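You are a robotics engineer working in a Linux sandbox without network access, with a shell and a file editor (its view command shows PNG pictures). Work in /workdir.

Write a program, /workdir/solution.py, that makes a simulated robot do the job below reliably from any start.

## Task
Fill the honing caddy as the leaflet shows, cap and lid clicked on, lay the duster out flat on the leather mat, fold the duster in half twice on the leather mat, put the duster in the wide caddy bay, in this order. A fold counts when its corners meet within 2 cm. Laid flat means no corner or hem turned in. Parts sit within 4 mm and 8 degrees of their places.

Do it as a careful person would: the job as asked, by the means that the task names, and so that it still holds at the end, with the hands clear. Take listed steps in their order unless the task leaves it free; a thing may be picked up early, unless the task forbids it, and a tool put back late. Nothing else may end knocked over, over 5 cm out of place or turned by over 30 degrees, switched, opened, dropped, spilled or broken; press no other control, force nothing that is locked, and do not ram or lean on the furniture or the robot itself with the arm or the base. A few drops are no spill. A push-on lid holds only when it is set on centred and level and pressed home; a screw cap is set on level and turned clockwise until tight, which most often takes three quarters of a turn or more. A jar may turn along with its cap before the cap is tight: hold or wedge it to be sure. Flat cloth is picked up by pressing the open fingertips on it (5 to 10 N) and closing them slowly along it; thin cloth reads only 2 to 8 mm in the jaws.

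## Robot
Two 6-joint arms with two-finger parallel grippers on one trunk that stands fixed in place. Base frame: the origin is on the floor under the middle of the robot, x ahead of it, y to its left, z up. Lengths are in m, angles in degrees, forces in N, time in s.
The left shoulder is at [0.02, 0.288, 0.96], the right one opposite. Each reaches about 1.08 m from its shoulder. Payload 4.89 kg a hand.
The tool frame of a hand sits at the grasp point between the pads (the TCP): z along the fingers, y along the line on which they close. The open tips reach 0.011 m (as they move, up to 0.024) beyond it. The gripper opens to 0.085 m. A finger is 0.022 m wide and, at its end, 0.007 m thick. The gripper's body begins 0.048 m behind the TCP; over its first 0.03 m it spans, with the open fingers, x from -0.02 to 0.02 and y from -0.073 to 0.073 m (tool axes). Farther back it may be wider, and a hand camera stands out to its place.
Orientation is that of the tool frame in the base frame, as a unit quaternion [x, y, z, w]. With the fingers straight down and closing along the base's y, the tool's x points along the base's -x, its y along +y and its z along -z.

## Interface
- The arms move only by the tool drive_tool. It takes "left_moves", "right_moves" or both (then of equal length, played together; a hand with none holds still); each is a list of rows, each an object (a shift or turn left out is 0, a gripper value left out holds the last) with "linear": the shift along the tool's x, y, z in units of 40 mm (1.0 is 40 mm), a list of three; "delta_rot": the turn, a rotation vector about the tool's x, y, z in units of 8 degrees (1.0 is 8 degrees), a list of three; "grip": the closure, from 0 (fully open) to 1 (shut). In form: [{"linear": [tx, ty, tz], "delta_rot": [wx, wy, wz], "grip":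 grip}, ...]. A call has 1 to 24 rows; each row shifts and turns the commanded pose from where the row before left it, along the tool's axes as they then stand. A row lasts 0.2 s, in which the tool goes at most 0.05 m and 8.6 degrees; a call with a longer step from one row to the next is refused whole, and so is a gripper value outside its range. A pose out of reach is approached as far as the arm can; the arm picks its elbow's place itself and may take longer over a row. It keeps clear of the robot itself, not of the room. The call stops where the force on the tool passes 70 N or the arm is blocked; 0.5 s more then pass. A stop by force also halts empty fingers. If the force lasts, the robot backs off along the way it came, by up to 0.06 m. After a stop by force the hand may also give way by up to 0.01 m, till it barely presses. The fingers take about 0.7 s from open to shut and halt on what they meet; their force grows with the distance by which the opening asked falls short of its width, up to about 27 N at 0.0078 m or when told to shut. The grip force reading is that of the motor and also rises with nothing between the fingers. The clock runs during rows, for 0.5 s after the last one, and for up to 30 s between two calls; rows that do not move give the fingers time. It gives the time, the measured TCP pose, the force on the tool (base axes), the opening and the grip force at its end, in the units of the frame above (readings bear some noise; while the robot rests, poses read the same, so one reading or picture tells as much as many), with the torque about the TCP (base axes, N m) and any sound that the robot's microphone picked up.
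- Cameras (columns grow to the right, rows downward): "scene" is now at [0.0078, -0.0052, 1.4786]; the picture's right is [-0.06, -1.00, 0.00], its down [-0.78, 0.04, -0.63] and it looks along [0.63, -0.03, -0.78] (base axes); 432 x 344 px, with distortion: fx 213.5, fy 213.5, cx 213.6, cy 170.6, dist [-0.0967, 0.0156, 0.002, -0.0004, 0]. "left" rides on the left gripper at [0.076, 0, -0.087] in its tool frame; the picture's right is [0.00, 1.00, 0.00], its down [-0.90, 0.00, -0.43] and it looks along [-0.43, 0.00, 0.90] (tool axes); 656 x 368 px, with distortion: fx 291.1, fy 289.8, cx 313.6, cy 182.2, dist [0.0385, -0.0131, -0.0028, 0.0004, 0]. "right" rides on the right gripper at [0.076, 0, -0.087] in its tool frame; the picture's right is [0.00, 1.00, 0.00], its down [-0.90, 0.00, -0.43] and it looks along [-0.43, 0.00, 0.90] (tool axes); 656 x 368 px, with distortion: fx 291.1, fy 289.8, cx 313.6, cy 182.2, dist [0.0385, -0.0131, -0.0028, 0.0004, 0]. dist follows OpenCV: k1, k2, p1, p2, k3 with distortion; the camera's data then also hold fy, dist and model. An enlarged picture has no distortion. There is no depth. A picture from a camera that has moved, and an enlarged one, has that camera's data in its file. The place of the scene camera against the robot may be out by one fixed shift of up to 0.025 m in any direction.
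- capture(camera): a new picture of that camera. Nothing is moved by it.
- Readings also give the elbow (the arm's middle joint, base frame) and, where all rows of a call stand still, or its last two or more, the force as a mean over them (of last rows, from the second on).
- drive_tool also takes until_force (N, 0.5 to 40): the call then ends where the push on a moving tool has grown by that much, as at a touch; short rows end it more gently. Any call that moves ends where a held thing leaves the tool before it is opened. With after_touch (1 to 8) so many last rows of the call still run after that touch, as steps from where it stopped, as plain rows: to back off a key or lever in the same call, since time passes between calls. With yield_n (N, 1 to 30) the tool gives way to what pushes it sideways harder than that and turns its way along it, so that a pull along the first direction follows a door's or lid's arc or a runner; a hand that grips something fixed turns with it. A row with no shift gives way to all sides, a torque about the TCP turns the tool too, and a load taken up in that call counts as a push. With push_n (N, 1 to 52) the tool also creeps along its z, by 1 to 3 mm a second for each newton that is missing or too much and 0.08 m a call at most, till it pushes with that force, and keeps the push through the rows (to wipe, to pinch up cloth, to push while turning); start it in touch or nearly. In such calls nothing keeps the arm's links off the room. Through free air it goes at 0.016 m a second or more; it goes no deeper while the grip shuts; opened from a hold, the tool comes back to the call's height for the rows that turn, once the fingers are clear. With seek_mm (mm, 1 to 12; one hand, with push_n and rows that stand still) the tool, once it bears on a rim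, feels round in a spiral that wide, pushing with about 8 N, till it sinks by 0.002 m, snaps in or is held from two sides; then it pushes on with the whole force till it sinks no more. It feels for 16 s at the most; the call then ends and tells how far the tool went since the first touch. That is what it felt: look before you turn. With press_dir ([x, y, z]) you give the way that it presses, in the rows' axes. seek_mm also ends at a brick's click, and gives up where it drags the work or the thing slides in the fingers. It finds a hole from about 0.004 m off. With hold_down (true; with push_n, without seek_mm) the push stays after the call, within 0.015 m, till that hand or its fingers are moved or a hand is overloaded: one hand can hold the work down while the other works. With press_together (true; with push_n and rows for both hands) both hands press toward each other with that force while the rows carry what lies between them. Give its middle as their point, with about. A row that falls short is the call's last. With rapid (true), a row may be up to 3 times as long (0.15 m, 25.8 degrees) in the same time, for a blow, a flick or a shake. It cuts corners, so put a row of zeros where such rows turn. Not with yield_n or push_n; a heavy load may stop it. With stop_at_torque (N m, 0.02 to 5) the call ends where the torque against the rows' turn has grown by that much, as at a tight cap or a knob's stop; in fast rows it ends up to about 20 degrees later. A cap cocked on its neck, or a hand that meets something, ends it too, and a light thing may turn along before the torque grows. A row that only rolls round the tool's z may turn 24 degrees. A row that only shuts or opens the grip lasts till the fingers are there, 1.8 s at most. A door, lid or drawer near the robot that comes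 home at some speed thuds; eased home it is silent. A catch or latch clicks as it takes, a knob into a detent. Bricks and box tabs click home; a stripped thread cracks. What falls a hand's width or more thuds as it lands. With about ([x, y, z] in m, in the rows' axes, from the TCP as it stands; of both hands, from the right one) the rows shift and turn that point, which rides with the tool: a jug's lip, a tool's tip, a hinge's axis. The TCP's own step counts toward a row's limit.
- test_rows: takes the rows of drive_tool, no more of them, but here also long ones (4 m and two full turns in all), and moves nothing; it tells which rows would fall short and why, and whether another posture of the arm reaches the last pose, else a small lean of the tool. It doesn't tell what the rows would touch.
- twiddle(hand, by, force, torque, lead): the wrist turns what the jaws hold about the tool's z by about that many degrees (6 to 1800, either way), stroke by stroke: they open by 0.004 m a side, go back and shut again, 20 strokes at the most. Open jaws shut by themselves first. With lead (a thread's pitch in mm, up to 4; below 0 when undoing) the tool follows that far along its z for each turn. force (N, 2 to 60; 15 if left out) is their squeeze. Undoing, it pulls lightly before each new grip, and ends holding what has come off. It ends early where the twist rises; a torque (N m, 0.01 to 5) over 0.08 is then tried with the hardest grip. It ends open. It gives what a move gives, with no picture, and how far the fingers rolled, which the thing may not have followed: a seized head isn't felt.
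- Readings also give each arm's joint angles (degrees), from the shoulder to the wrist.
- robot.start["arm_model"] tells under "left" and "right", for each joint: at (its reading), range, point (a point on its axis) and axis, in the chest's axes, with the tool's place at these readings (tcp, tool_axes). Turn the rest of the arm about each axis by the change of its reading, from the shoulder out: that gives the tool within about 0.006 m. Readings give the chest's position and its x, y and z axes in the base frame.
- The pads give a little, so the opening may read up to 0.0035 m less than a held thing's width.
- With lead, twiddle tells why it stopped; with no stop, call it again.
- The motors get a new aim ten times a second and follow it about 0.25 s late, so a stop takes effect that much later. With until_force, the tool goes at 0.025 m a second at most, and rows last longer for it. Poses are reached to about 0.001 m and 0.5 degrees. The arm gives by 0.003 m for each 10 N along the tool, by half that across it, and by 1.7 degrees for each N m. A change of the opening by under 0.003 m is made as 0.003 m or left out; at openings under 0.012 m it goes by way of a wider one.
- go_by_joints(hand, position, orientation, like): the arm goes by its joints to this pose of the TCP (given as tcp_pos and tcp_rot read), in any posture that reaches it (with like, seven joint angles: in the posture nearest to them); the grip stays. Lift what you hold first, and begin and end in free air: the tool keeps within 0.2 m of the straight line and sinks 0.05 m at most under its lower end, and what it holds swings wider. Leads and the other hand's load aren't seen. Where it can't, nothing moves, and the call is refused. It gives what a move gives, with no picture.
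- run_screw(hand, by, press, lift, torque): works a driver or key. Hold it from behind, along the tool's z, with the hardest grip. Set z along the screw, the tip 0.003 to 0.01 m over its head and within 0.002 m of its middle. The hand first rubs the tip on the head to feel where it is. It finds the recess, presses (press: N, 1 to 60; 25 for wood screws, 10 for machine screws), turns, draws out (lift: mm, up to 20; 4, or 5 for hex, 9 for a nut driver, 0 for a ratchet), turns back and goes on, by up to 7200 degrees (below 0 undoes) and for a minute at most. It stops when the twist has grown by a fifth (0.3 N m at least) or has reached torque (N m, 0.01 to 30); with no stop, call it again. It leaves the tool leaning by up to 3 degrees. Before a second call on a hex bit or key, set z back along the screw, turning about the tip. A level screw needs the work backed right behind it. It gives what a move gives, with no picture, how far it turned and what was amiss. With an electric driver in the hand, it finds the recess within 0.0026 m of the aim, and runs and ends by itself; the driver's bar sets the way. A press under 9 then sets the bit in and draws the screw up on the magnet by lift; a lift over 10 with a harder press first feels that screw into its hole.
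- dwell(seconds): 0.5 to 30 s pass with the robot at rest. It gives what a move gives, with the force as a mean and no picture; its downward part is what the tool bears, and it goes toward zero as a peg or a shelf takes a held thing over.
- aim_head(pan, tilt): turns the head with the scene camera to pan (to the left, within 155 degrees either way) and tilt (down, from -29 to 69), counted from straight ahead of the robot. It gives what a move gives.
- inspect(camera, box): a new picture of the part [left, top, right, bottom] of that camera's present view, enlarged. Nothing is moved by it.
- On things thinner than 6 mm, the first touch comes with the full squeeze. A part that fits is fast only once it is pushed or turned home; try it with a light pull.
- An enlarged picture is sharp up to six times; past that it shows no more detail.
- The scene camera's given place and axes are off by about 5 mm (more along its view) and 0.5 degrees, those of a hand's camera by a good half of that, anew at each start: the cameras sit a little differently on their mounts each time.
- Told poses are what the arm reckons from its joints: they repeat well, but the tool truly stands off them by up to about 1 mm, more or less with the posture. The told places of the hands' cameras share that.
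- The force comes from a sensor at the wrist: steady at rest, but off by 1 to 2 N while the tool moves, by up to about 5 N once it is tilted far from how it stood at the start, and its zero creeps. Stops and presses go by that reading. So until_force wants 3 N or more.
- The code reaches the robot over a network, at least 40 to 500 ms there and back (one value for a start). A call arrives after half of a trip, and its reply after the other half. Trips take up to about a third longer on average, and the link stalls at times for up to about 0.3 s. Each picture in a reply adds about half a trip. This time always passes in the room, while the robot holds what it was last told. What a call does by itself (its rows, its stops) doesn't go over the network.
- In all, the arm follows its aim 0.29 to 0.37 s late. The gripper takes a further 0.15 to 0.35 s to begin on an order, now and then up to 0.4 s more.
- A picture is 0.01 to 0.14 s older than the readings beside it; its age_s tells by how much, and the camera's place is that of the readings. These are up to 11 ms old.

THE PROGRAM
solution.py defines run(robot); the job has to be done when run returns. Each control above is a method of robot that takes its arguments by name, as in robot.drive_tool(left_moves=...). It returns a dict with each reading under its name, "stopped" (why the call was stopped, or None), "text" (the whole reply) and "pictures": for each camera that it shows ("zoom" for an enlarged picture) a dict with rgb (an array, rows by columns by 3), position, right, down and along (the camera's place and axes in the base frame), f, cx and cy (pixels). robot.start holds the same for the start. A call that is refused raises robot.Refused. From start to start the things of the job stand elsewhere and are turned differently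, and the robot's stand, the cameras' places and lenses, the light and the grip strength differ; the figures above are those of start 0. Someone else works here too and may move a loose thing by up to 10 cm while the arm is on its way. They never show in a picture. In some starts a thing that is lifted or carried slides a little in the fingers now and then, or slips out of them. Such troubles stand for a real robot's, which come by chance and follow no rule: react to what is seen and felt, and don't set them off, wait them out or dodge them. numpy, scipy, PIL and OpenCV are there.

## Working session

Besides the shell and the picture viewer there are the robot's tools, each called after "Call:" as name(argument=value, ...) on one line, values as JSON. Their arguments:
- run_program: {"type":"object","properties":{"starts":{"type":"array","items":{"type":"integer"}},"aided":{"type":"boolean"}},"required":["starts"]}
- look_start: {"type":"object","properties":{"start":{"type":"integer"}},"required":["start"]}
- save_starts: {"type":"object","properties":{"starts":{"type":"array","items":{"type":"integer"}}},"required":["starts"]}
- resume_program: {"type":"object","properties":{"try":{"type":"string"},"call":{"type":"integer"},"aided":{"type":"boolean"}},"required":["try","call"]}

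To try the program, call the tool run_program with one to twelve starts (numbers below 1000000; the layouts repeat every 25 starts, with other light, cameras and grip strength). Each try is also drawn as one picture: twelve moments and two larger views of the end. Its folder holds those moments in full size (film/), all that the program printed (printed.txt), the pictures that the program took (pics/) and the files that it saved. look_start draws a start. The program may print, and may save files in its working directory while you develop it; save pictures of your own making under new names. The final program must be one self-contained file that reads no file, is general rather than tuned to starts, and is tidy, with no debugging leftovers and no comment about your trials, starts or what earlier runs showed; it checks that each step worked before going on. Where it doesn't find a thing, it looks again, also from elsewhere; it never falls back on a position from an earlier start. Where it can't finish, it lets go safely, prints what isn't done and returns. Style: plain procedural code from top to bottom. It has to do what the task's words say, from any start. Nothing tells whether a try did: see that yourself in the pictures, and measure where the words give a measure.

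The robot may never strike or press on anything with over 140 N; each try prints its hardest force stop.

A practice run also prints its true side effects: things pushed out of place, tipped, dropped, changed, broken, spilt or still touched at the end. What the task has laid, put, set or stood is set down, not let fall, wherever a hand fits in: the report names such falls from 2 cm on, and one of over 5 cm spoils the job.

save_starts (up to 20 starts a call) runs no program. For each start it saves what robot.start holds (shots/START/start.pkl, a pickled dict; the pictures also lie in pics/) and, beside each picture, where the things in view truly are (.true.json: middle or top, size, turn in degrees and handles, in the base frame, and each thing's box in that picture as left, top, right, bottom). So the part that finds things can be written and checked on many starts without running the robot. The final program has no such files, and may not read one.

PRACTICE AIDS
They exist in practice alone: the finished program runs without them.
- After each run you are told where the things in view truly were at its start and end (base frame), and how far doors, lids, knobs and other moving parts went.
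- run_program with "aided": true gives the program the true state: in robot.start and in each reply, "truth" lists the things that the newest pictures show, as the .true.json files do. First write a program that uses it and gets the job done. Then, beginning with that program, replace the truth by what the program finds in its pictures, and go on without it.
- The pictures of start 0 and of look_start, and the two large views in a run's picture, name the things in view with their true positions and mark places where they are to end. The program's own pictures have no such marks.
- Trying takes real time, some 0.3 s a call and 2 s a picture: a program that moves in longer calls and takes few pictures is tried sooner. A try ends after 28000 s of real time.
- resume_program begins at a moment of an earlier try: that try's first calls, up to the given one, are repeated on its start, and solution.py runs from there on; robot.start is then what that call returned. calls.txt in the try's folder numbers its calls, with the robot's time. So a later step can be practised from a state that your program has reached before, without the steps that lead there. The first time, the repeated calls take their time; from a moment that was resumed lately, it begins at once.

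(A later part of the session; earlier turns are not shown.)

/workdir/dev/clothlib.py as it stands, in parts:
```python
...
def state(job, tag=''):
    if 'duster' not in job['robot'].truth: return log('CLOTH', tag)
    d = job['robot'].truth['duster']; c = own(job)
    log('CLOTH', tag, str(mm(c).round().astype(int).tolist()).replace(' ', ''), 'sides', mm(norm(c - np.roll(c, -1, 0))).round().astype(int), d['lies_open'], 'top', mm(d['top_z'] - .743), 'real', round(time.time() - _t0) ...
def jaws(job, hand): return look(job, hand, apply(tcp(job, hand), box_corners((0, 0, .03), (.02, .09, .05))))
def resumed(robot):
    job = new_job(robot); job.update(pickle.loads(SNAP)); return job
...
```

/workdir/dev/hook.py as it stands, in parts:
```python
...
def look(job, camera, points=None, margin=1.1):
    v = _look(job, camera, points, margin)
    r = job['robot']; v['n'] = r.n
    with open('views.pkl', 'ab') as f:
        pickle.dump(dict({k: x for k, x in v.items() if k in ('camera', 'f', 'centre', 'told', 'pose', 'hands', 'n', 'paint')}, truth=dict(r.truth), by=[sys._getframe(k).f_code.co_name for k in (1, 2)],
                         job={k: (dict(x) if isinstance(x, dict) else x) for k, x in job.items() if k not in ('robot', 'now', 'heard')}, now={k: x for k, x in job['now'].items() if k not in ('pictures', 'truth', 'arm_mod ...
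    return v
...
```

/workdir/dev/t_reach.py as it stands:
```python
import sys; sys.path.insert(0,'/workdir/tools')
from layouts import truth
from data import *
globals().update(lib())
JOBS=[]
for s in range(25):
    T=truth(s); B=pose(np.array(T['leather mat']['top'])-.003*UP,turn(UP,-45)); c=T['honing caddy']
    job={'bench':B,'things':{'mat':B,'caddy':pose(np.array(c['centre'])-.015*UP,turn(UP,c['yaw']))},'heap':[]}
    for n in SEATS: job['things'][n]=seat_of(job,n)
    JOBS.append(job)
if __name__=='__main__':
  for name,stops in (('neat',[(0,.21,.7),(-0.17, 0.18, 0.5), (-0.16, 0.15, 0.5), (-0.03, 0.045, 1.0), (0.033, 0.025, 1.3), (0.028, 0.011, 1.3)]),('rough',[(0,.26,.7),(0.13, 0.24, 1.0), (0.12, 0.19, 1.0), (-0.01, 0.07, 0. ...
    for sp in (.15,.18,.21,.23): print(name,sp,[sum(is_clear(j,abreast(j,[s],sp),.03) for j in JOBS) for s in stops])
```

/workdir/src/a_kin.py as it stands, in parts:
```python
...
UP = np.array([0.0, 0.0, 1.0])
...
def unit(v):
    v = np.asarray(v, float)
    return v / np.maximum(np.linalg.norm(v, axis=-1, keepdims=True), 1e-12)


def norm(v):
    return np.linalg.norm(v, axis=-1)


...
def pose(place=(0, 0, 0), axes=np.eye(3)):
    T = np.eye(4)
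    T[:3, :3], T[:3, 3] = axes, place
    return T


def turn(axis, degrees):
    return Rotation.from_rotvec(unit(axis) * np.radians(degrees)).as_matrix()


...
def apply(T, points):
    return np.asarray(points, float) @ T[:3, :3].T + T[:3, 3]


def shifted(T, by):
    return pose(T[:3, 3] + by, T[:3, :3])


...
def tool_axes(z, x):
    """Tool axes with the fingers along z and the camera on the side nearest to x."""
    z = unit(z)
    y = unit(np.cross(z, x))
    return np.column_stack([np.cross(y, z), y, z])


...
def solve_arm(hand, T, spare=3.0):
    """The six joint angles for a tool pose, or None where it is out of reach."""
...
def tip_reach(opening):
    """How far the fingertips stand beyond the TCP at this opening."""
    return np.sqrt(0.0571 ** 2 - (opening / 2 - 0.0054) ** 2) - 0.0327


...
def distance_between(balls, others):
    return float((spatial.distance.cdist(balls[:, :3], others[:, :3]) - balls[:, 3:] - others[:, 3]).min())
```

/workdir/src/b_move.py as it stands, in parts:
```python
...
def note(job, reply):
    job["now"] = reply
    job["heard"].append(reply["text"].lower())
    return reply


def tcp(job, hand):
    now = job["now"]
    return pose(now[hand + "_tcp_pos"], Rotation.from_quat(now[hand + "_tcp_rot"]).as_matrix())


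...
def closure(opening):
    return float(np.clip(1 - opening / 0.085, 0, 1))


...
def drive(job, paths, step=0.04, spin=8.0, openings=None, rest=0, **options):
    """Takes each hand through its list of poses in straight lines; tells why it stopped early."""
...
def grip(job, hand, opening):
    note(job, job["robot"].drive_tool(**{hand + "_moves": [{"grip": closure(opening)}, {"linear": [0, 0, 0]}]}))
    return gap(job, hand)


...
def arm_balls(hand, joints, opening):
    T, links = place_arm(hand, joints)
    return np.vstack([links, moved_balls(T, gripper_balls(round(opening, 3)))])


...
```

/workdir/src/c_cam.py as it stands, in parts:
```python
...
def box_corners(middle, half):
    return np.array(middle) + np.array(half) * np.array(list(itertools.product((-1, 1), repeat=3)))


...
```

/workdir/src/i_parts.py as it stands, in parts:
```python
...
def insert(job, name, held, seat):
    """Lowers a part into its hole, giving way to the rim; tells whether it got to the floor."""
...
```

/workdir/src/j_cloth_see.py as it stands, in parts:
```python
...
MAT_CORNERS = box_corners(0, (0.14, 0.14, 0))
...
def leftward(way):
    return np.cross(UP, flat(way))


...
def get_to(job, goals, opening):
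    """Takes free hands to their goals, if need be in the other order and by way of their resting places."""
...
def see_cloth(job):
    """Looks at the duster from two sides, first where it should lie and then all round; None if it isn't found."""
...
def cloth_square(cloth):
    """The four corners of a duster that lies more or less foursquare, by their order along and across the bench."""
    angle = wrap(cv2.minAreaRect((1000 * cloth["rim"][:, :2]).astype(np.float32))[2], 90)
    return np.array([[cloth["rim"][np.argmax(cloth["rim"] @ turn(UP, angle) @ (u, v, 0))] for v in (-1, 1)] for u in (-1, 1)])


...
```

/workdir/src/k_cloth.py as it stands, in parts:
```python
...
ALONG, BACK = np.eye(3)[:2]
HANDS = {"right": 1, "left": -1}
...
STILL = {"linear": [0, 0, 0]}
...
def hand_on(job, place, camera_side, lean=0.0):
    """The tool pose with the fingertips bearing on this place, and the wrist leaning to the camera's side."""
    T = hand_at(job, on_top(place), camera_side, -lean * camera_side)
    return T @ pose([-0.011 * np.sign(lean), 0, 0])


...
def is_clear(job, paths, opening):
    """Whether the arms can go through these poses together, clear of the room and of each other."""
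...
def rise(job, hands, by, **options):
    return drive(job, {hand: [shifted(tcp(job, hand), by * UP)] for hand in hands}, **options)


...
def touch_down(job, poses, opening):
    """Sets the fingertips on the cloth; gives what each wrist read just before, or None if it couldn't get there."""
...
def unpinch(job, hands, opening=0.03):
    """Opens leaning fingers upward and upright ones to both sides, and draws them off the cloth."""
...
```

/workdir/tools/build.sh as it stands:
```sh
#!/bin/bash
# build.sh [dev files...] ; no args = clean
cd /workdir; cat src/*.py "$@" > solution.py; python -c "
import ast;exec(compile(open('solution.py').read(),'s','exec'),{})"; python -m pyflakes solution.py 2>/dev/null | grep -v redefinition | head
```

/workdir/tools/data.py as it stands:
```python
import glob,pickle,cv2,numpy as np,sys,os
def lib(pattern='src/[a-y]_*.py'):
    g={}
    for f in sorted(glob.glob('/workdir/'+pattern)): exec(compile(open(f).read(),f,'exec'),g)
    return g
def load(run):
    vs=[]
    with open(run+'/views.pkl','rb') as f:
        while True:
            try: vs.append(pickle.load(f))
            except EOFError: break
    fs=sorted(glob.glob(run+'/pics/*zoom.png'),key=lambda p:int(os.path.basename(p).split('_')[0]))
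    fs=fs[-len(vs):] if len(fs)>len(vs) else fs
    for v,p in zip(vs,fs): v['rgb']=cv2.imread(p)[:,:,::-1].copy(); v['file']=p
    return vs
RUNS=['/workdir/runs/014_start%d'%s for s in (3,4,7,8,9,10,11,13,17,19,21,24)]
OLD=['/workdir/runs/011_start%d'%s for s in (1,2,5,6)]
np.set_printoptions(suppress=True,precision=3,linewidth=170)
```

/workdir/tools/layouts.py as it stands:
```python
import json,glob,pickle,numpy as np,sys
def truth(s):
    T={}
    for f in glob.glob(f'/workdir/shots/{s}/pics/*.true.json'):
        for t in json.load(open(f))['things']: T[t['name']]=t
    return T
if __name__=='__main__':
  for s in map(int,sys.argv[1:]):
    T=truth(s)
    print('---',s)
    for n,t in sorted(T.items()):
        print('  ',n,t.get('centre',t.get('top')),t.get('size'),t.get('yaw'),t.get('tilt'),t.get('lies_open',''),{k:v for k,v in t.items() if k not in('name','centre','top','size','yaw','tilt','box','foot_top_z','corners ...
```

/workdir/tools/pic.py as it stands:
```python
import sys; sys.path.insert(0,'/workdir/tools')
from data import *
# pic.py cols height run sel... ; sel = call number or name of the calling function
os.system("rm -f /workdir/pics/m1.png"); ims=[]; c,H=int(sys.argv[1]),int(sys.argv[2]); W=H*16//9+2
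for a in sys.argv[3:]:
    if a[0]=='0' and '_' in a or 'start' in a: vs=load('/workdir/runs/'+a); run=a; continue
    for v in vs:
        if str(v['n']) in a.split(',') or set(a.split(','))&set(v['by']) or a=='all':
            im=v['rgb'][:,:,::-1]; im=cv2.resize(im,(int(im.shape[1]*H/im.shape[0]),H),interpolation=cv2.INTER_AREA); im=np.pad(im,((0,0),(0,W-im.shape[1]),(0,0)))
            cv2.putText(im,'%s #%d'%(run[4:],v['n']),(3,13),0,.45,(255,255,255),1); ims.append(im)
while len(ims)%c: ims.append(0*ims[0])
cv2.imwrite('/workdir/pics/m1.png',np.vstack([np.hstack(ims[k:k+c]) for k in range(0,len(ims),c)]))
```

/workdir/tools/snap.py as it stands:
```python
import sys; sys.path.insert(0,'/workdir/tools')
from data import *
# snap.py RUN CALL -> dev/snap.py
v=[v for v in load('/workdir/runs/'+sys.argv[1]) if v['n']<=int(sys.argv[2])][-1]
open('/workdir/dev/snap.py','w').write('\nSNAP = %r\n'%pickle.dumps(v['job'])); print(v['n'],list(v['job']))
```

View /workdir/pics/m1.png

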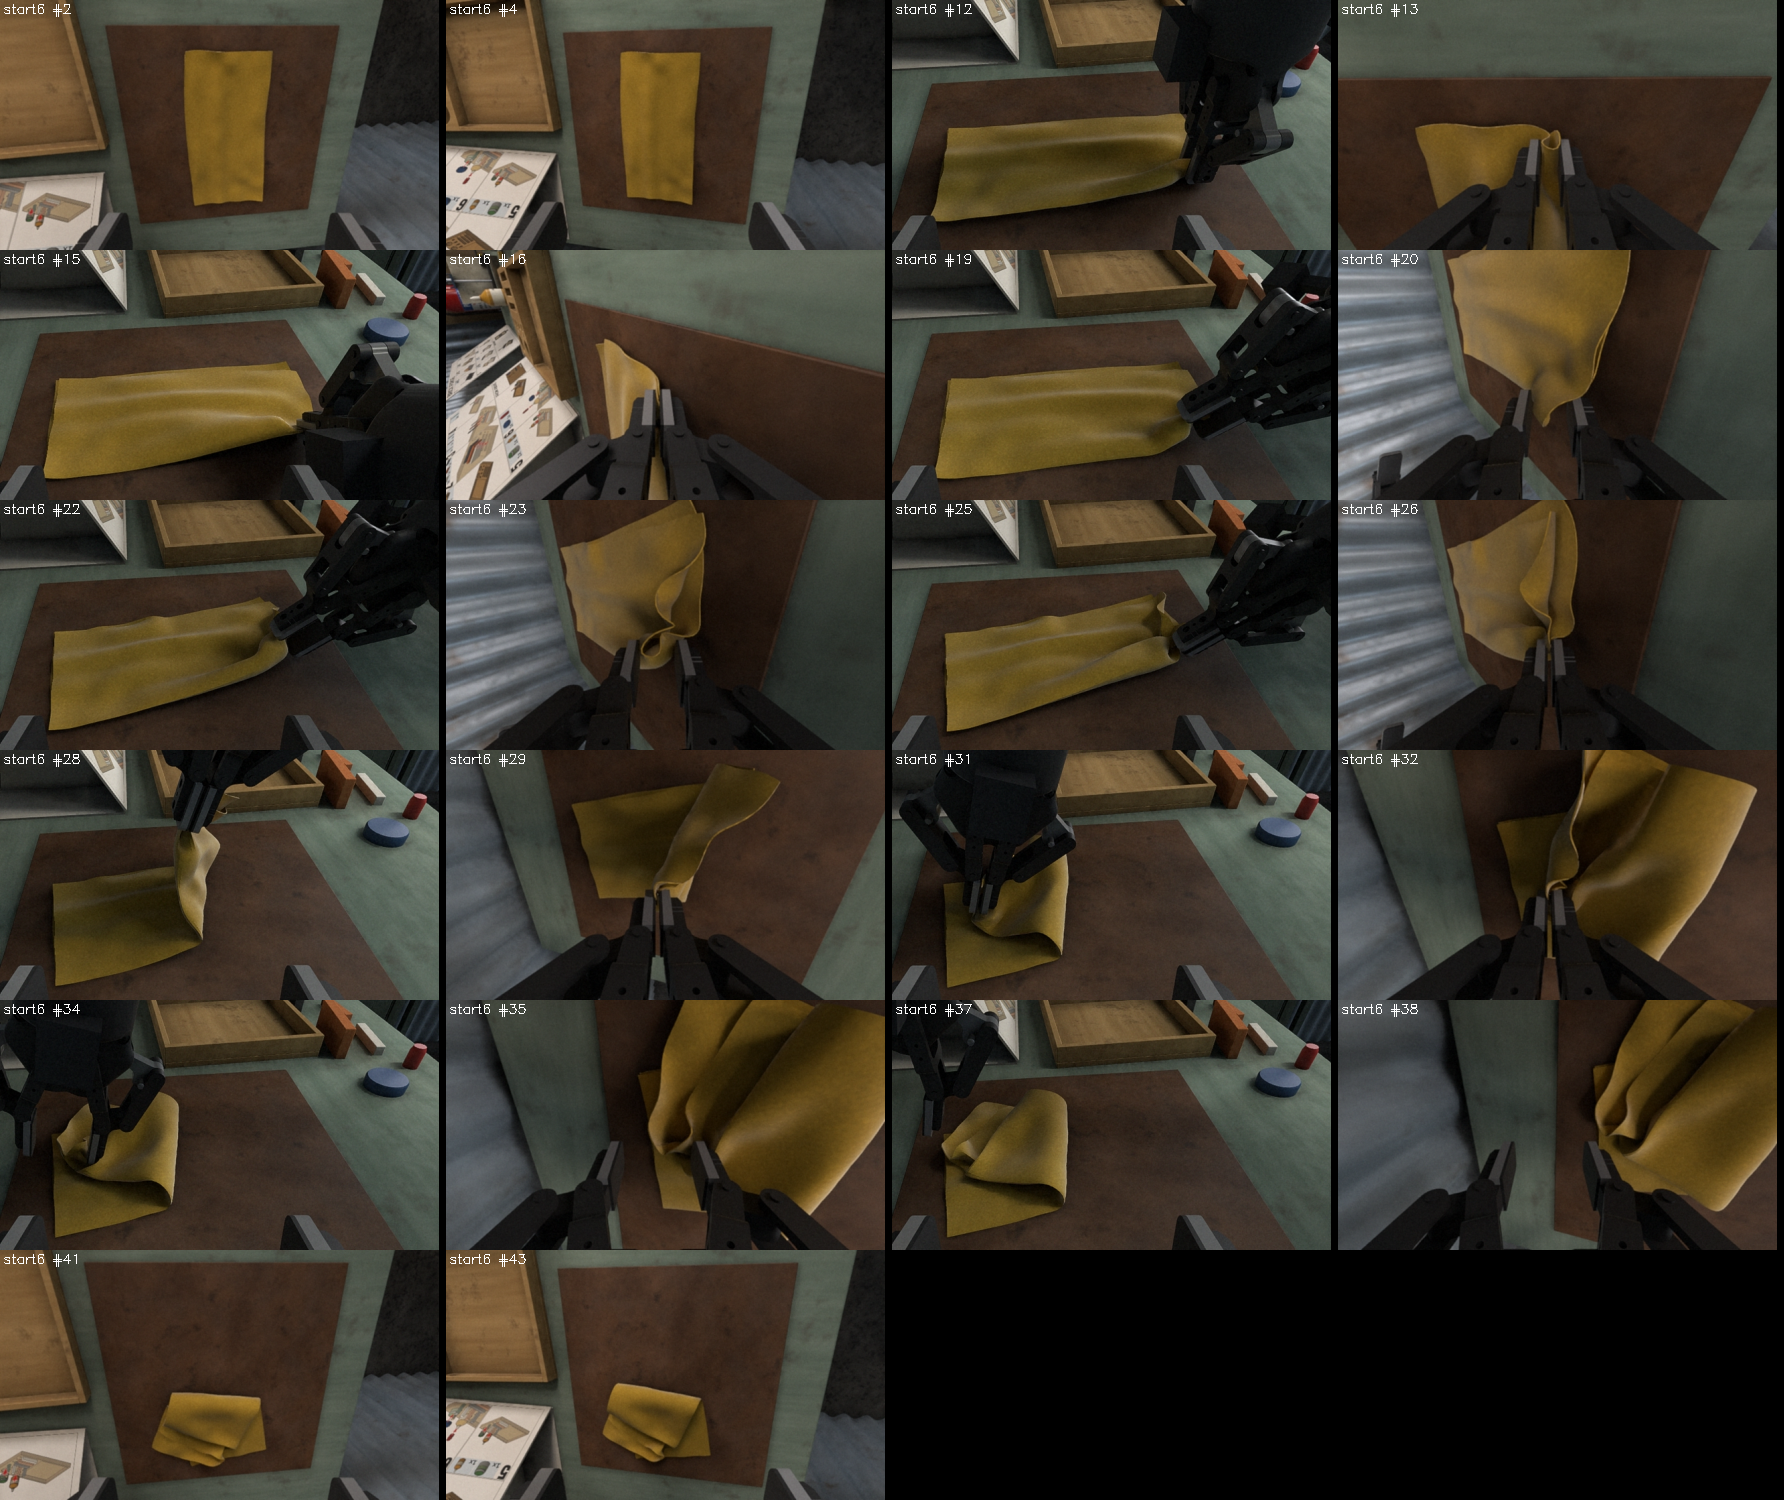

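```bash
cd /workdir
cat > dev/x1.py <<'EOF'
def scoop_at(job, place, way, lean, opening, roll=0.0):
    """pose with the lower finger's pad tip at place, fingers pointing down and along way"""
    return job["bench"] @ pose(place, tool_axes(lean * way - UP, -leftward(way)) @ turn(UP, roll)) @ pose([0, -opening / 2, -tip_reach(opening)])
def lshow(job, tag, box=((0.0, -.02, .04), (.08, .13, .05))):
    look(job, 'scene', apply(job['bench'], box_corners(*box))); jaws(job, 'left'); jaws(job, 'right'); state(job, tag)
def arcs(job, corner, inward, ahead):
    fold = corner + .121 * ahead
    def on_arc(angle, r): return fold + r * (np.sin(np.radians(angle)) * UP - np.cos(np.radians(angle)) * ahead)
    L, R = [], []
    for angle, slack, lean, lean2 in ((5, 0, 1.2, 1.2), (25, .002, .8, 1.6), (45, .004, .4, 2.5), (70, .006, .3, 3), (90, .006, .3, 3), (110, .006, .3, 3), (135, .005, .3, 2.5), (155, .003, .3, 1.6), (173, 0, .3, 1.2)):
        L.append(scoop_at(job, on_arc(angle, .101 - slack) + .024 * inward, inward, lean2, .003, angle * SPIN))
        R.append(scoop_at(job, on_arc(angle, .090 - slack) + .096 * inward - .008 * unit(lean * ahead - UP), ahead, lean, .003))
    return {'left': L, 'right': R}
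SPIN = -1
def experiment(robot):
    job = resumed(robot); job['cloth near'] = MAT_CORNERS
    cloth = see_cloth(job)
    square, rim = cloth_square(cloth), cloth["rim"]
    ahead = unit(square[0, 1] - square[0, 0]); inward = -leftward(ahead)
    corner = square[0, 0]
    corner = corner + np.mean((rim[(abs(norm(rim - corner) - .02) < .008) & ((rim - corner) @ (ahead - inward) > 0)] - corner) @ inward) * inward \
                    + np.mean((rim[(abs(norm(rim - corner) - .04) < .02) & ((rim - corner) @ (ahead - inward) < 0)] - corner) @ ahead) * ahead
    def at(u, v, z): return corner + u * inward + v * ahead + z * UP
    assert get_to(job, {'right': scoop_at(job, at(.06, -.08, .04), ahead, 1.2, .04)}, .04)
    assert touch_down(job, {"left": hand_on(job, at(.008, .02, 0), -ahead)}, 0.06)
    step = (0.1 * job["bench"][:3, :3] @ inward @ tcp(job, "left")[:3, :3]).tolist()
    rows = [{"linear": step, "grip": closure(width)} for width in np.minimum(np.linspace(0.068, 0.02, 7), 0.06)]
    note(job, job["robot"].drive_tool(left_moves=[STILL] * 2 + rows + [STILL], push_n=6))
    rise(job, ["left"], 0.006)
    grip(job, "left", 0.0)
    drive(job, {'left': [scoop_at(job, at(.026, .02, .012), inward, .8, .003), scoop_at(job, at(.036, .026, .045), inward, 1.2, .003)]}, step=.01, rest=1); lshow(job, 'lifted')
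    drive(job, {'right': [scoop_at(job, at(.046, v, .013), ahead, 1.2, .04, 35) for v in (-.02, .022)]}, step=.012, rest=1); lshow(job, 'in')
    drive(job, {'right': [scoop_at(job, at(.07, .024, .009), ahead, 1.2, .04, 10), scoop_at(job, at(.096, .024, .008), ahead, 1.2, .04)],
                'left': [scoop_at(job, at(.032, .024, .035), inward, 1.2, .003), scoop_at(job, at(.024, .02, .012), inward, 1.2, .003)]}, step=.008, rest=1); lshow(job, 'slid')
    drive(job, {'right': [scoop_at(job, at(.096, .024, .009), ahead, 1.2, .003)]}, step=.006, openings={'right': 0}, rest=3); lshow(job, 'shut')
    P = arcs(job, corner, inward, ahead)
    drive(job, {h: p[1:5] for h, p in P.items()}, step=.012, rest=1); lshow(job, 'top')
    drive(job, {h: p[5:] for h, p in P.items()}, step=.012, rest=1); lshow(job, 'down')
    T = tcp(job, 'right'); W = job['bench'][:3, :3] @ ahead
    drive(job, {'right': [shifted(T, .022 * W + .002 * UP)]}, step=.006, openings={'right': .045}, rest=1)
    drive(job, {'right': [shifted(T, .05 * W + .004 * UP), shifted(T, .05 * W + .04 * UP)]}, step=.008, rest=1); lshow(job, 'off')
    unpinch(job, ['left'])
    see_cloth(job)
EOF
cat > dev/t_r4.py <<'EOF'
exec(open('/workdir/dev/t_reach.py').read().split("if __name__")[0])
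exec(open('/workdir/dev/x1.py').read())
c=np.array([-.064,-.122,.003]); j=JOBS[6]; B=j['bench'][:3,:3]
P=arcs(j,c,ALONG,BACK)
for T in P['left']: print((B.T@T[:3,:3]).T.round(2).tolist())
print('roll', (B.T@scoop_at(j,c,BACK,1.2,.04,35)[:3,:3]).T.round(2).tolist())
print([sum(is_clear(j,{h:[p[k]] for h,p in arcs(j,c,ALONG,BACK).items()},.0) for j in JOBS) for k in range(9)])
for h in HANDS: print(h,[sum(is_clear(j,{h:[arcs(j,c,ALONG,BACK)[h][k]]},.0) for j in JOBS) for k in range(9)])
def d(j,L,wl,R,wr):
    a,b=solve_arm('left',L),solve_arm('right',R)
    return None if a is None or b is None else round(1000*distance_between(arm_balls('left',a,wl),arm_balls('right',b,wr)))
print([d(j,hand_on(j,c+(.008,.02,0),-BACK),.06,scoop_at(j,c+(.06,-.08,.04),BACK,1.2,.04),.04) for j in JOBS])
print([d(j,scoop_at(j,c+(.036,.026,.045),ALONG,1.2,.003),.003,scoop_at(j,c+(.046,.022,.013),BACK,1.2,.04,35),.04) for j in JOBS])
EOF
python dev/t_r4.py
```

```text
[[0.06, -1.0, 0.07], [-0.64, -0.09, -0.77], [0.77, -0.0, -0.64]]
[[0.22, -0.91, 0.36], [-0.48, -0.42, -0.77], [0.85, 0.0, -0.53]]
[[0.26, -0.71, 0.66], [-0.26, -0.71, -0.66], [0.93, -0.0, -0.37]]
[[0.3, -0.34, 0.89], [-0.11, -0.94, -0.32], [0.95, -0.0, -0.32]]
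[[0.32, -0.0, 0.95], [-0.0, -1.0, -0.0], [0.95, 0.0, -0.32]]
[[0.3, 0.34, 0.89], [0.11, -0.94, 0.32], [0.95, 0.0, -0.32]]
[[0.26, 0.71, 0.66], [0.26, -0.71, 0.66], [0.93, -0.0, -0.37]]
[[0.22, 0.91, 0.36], [0.48, -0.42, 0.77], [0.85, -0.0, -0.53]]
[[0.08, 0.99, 0.09], [0.64, -0.12, 0.76], [0.77, -0.0, -0.64]]
roll [[0.82, -0.37, -0.44], [-0.57, -0.52, -0.63], [0.0, 0.77, -0.64]]
[25, 25, 25, 25, 25, 0, 18, 25, 25]
right [25, 25, 25, 25, 25, 25, 25, 25, 25]
left [25, 25, 25, 25, 25, 0, 18, 25, 25]
[18, 18, 18, 18, 18, 18, 18, 18, 18, 18, 18, 18, 18, 18, 18, 18, 18, 18, 18, 18, 18, 18, 18, 18, 18]
[13, 13, 13, 13, 13, 13, 13, 13, 13, 13, 13, 13, 13, 13, 13, 13, 13, 13, 13, 13, 13, 13, 13, 13, 13]
```

```bash
cd /workdir; cat >> dev/t_r4.py <<'EOF'
for T in P['left']: print(solve_arm('left',T,0).round())
EOF
python dev/t_r4.py | tail -9;  sed -i 's/.4, 2.5), (70, .006, .3, 3), (90, .006, .3, 3), (110, .006, .3, 3), (135, .005, .3, 2.5)/.4, 2.2), (70, .006, .3, 2.5), (90, .006, .3, 2.5), (110, .006, .3, 2.2), (135, .005, .3, 2)/' dev/x1.py; python dev/t_r4.py | tail -14
```

```text
right [25, 25, 25, 25, 25, 25, 25, 25, 25]
left [25, 25, 25, 25, 25, 0, 18, 25, 25]
[18, 18, 18, 18, 18, 18, 18, 18, 18, 18, 18, 18, 18, 18, 18, 18, 18, 18, 18, 18, 18, 18, 18, 18, 18]
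[13, 13, 13, 13, 13, 13, 13, 13, 13, 13, 13, 13, 13, 13, 13, 13, 13, 13, 13, 13, 13, 13, 13, 13, 13]
[ 15.  51. 113. 210.  68.  75.]
[ 13.  51. 114. 219.  63.  97.]
[  9.  55. 113. 232.  57. 120.]
[  5.  55. 111. 232.  53. 145.]
[  3.  54. 109. 229.  50. 164.]
[[0.32, 0.71, 0.63], [0.32, -0.71, 0.63], [0.89, 0.0, -0.45]]
[[0.22, 0.91, 0.36], [0.48, -0.42, 0.77], [0.85, -0.0, -0.53]]
[[0.08, 0.99, 0.09], [0.64, -0.12, 0.76], [0.77, -0.0, -0.64]]
roll [[0.82, -0.37, -0.44], [-0.57, -0.52, -0.63], [0.0, 0.77, -0.64]]
[25, 25, 25, 25, 25, 0, 14, 25, 25]
right [25, 25, 25, 25, 25, 25, 25, 25, 25]
left [25, 25, 25, 25, 25, 0, 14, 25, 25]
[18, 18, 18, 18, 18, 18, 18, 18, 18, 18, 18, 18, 18, 18, 18, 18, 18, 18, 18, 18, 18, 18, 18, 18, 18]
[13, 13, 13, 13, 13, 13, 13, 13, 13, 13, 13, 13, 13, 13, 13, 13, 13, 13, 13, 13, 13, 13, 13, 13, 13]
[ 15.  51. 113. 210.  68.  75.]
[ 13.  51. 114. 219.  63.  97.]
[ 10.  53. 114. 227.  58. 119.]
[  6.  52. 112. 227.  54. 143.]
[  3.  52. 110. 224.  52. 161.]Traceback (most recent call last):
  File "/workdir/dev/t_r4.py", line 14, in <module>
    for T in P['left']: print(solve_arm('left',T,0).round())
                              ^^^^^^^^^^^^^^^^^^^^^^^^^^^
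AttributeError: 'NoneType' object has no attribute 'round'
Traceback (most recent call last):
  File "/workdir/dev/t_r4.py", line 14, in <module>
    for T in P['left']: print(solve_arm('left',T,0).round())
                              ^^^^^^^^^^^^^^^^^^^^^^^^^^^
AttributeError: 'NoneType' object has no attribute 'round'
```

```bash
cd /workdir; python - <<'EOF'
import sys; sys.path.insert(0,'tools')
s=open('dev/x1.py').read()
s=s.replace(".003, angle * SPIN))",".0, 180 + angle * SPIN))").replace("at(.008, .02, 0), -ahead)","at(.008, .02, 0), ahead)").replace("inward, .8, .003)","inward, .8, 0, 180)").replace("inward, 1.2, .003)","inward, 1.2, 0, 180)")
open('dev/x1.py','w').write(s)
EOF
python dev/t_r4.py | tail -14; tools/build.sh dev/hook.py dev/clothlib.py dev/snap.py dev/x1.py
```

```text
[25, 25, 25, 25, 25, 25, 25, 25, 25]
right [25, 25, 25, 25, 25, 25, 25, 25, 25]
left [25, 25, 25, 25, 25, 25, 25, 25, 25]
[18, 18, 18, 18, 18, 18, 18, 18, 18, 18, 18, 18, 18, 18, 18, 18, 18, 18, 18, 18, 18, 18, 18, 18, 18]
[13, 13, 13, 13, 13, 13, 13, 13, 13, 13, 13, 13, 13, 13, 13, 13, 13, 13, 13, 13, 13, 13, 13, 13, 13]
[  15.   51.  113.  211.   68. -105.]
[ 13.  51. 115. 219.  63. -83.]
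[ 10.  53. 114. 228.  58. -61.]
[  6.  52. 112. 227.  54. -37.]
[  3.  52. 110. 224.  52. -18.]
[  1.  51. 108. 217.  51.  -2.]
[ -2.  53. 105. 212.  49.  20.]
[ -2.  54. 103. 204.  52.  35.]
[ -1.  53. 100. 193.  56.  49.]
```

Call:
resume_program(try="043_start6", call=150, aided=true)

```text
start 6: the program ran to its end; ended at 392 s after 52 calls; force stops 0; side effects: none; picture: runs/047_start6/film.png
truly, at the start (base frame, m): honing caddy middle [0.94, -0.265, 0.755], turned -42.0 degrees; coarse bench stone middle [0.849, -0.389, 0.761], turned -62.0 degrees; coarse slip stone middle [0.885, -0.526, 0.746], turned 0.0 degrees; medium bench stone middle [0.744, -0.276, 0.761], turned -53.0 degrees; medium slip stone middle [0.777, -0.383, 0.746], turned 0.0 degrees; fine bench stone middle [0.935, -0.498, 0.761], turned -47.0 degrees; fine slip stone middle [0.701, -0.308, 0.746], turned 0.0 degrees; brass wire brush middle [0.988, -0.559, 0.746], turned -131.0 degrees; honing oil bottle middle [1.109, -0.476, 0.79], turned -30.0 degrees; polishing paste pot middle [1.034, -0.594, 0.764], turned 10.0 degrees; nozzle cap middle [0.637, -0.275, 0.754], turned 168.0 degrees; paste pot lid middle [0.649, -0.204, 0.746], turned -51.0 degrees; duster middle [0.521, -0.1, 0.753], its own corners [[0.63, -0.142, 0.75], [0.582, -0.17, 0.741], [0.42, -0.059, 0.741], [0.558, 0.022, 0.741]], 46% lying open; leather mat top [0.757, 0.057, 0.743], turned -45.0 degrees; wide caddy bay top [0.885, -0.216, 0.748], turned -42.0 degrees
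truly, at the end (base frame, m): honing caddy middle [0.94, -0.265, 0.755], turned -42.0 degrees; medium bench stone middle [0.744, -0.276, 0.761], turned -53.0 degrees; honing oil bottle middle [1.109, -0.476, 0.79], turned -30.0 degrees; paste pot lid middle [0.649, -0.204, 0.746], turned -51.0 degrees; duster middle [0.807, 0.101, 0.748], its own corners [[0.882, 0.132, 0.75], [0.886, 0.094, 0.744], [0.883, 0.103, 0.747], [0.882, 0.099, 0.748]], 29% lying open; leather mat top [0.757, 0.057, 0.743], turned -45.0 degrees; wide caddy bay top [0.885, -0.216, 0.748], turned -42.0 degrees
calls 48 real 207 cpu 1
```

```bash
cd /workdir; cut -c1-190 runs/047_start6/log.txt | grep -v rapid; python tools/pic.py 3 290 047_start6 lshow,see_cloth
```

```text
#4 CLOTH area 0.54 [119 118 247 247] [[56,-123,7],[57,-118,6],[54,123,7],[56,123,8]] sides [  5 242   2 245] 0.51 top 10.0 real 12
#7 . 335.6 {} l5 [646.6  22.1 777.3] F[-0.1 -0.3  0.5] g60.0 
#8 . 337.7 {'until_force': 5} l5 [646.6  21.  763.1] F[-0.5 -0.3  1.2] g60.0 !! stopped in row 5 (left hand): touch
#9 . 340.7 {'push_n': 6} l10 [665.9   1.6 767.7] F[-3.   3.7  8.5] g19.6 
#10 . 341.9 {} l1 [665.7   1.6 770.1] F[-0.2 -0.2 -0.2] g18.4 
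#11 . 344.1 {} l2 [665.7   1.6 770.3] F[-0.4  0.2  0.4] g2.1 
#12 . 347.1 {} l10 [656.2  19.2 803.5] F[ 0.  -0.8  1.6] g2.1 
#15 CLOTH lifted [[46,-124,5],[57,-118,9],[54,123,7],[56,121,8]] sides [ 13 242   3 246] 0.47 top 55.0 real 61
#16 . 351.8 {} r11 [677.2 -16.5 783.1] F[ 0.1 -1.4 -0.3] g40.5 
#19 CLOTH in [[45,-125,6],[53,-121,6],[54,123,7],[56,121,8]] sides [ 10 244   3 246] 0.46 top 55.0 real 79
#20 . 356.2 {} l9 [644.9  23.2 771. ] F[-0.4 -0.8  1.7] g2.1 r9 [707.2 -41.7 781.6] F[-0.8 -1.5 -0.4] g40.5 
#23 CLOTH slid [[50,-118,31],[72,-104,15],[54,123,7],[56,120,8]] sides [ 31 228   4 240] 0.49 top 28.0 real 94
#24 . 359.9 {} r6 [698.1 -50.5 769.2] F[-0.4 -1.6  1.6] g2.1 
#27 CLOTH shut [[48,-120,32],[70,-106,13],[54,123,7],[56,118,8]] sides [ 32 230   6 240] 0.49 top 30.0 real 110
#28 . 365.6 {} l16 [713.3  97.1 847.5] F[ 0.5 -1.9  2.4] g2.1 r16 [774.2  25.5 857.6] F[-1.1  0.3 -0.6] g2.1 
#31 CLOTH top [[48,-10,122],[72,-5,100],[54,123,8],[56,117,8]] sides [ 32 159   7 170] 0.29 top 120.0 real 140
#32 . 370.9 {} l14 [787.1 163.5 772.2] F[ 1.1 -5.5  5.5] g2.1 r14 [837.3  88.2 785.4] F[-1.4  2.6 -0.3] g2.1 
#35 CLOTH down [[44,80,48],[67,76,23],[54,123,8],[56,120,9]] sides [34 52  4 57] 0.25 top 45.0 real 164
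#36 . 374.5 {} r5 [853.2 102.  787.9] F[-0.6 -0.5 -0.5] g44.8 
#37 . 377.5 {} r10 [872.9 123.8 825.3] F[ 0.2 -0.5  0.2] g44.8 
#40 CLOTH off [[29,137,26],[61,119,9],[54,123,7],[56,120,8]] sides [40  8  4 36] 0.27 top 29.0 real 188
#41 CLOTH down [[29,137,26],[61,119,9],[54,123,7],[56,120,8]] sides [40  8  4 36] 0.27 top 29.0 real 190
#42 . 381.3 {} l4 [791.9 156.9 782.7] F[-0.4 -0.3  1.5] g30.0 
#43 . 383.7 {} l7 [766.9 194.  842.7] F[-0.2 -0.5  1.7] g30.0 
#48 CLOTH area 0.29 [124 122 108 122] [[33,143,10],[62,119,4],[54,123,7],[56,120,8]] sides [39 10  4 33] 0.29 top 24.0 real 207
```

View /workdir/pics/m1.png

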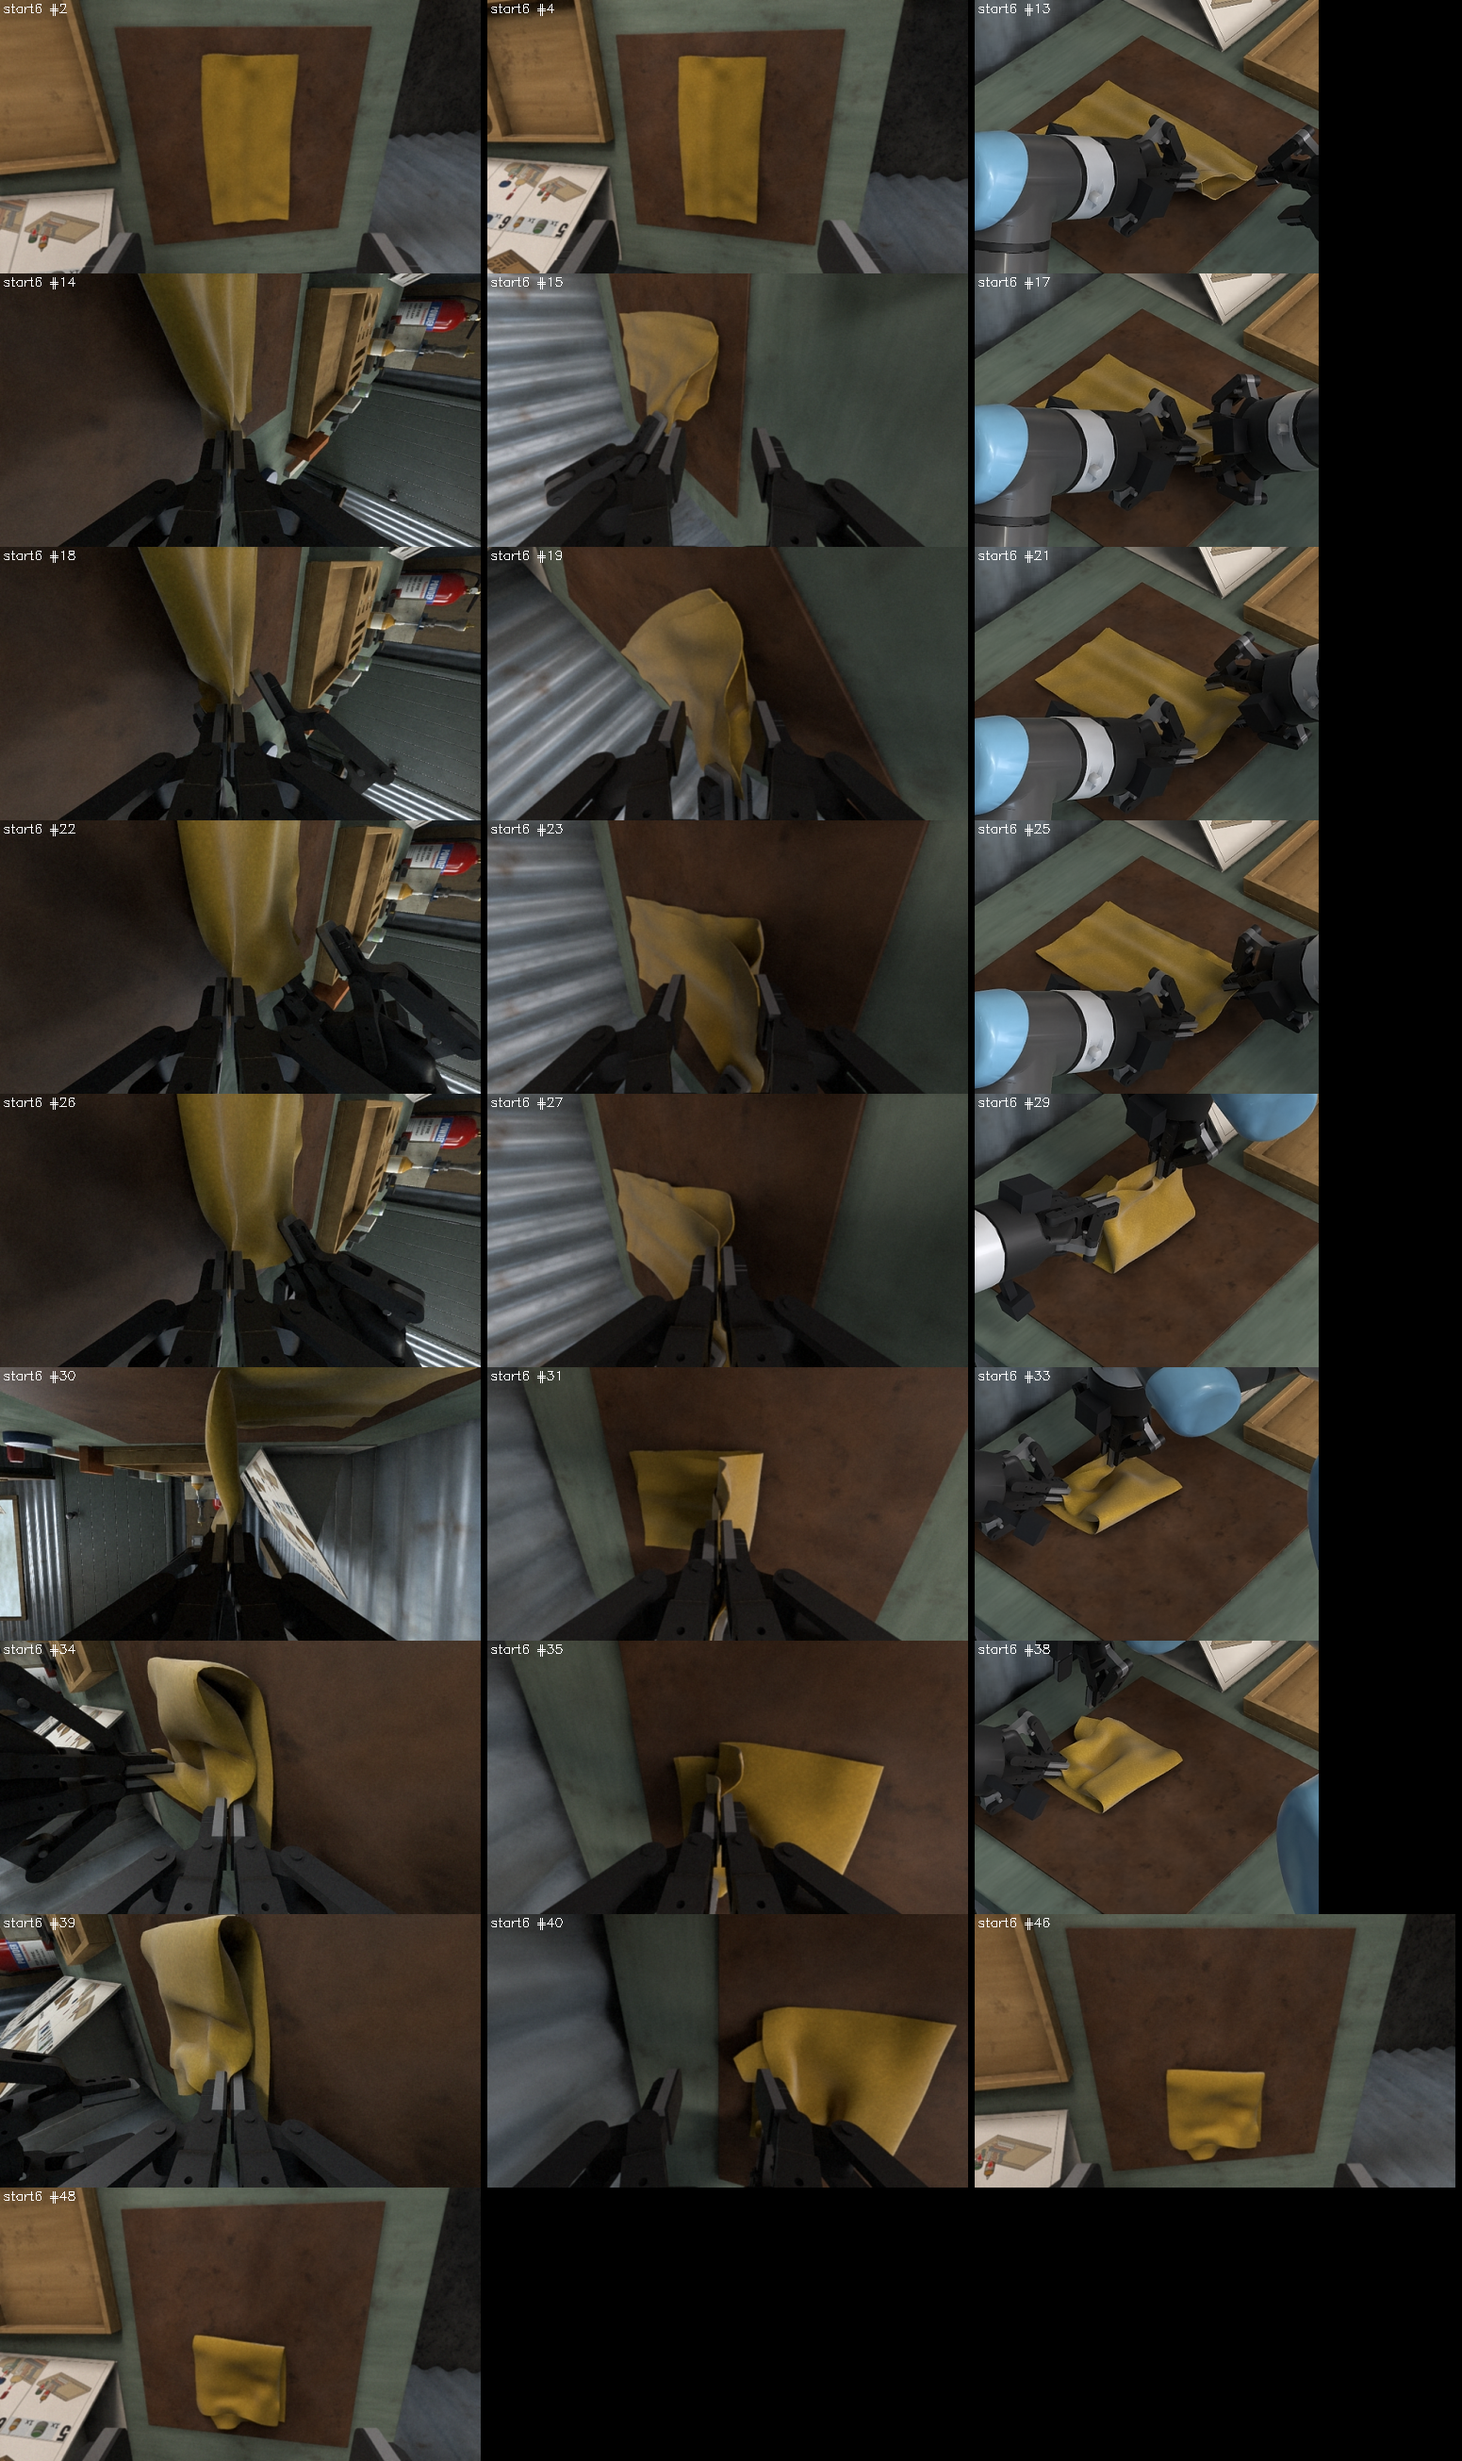

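```bash
cd /workdir; grep -h "CLOTH layers" runs/043_start6/log.txt; python tools/pic.py 2 420 047_start6 15,19,21,23,25,27,29,35
```

```text
#128 CLOTH layers 0 1 2 3
```

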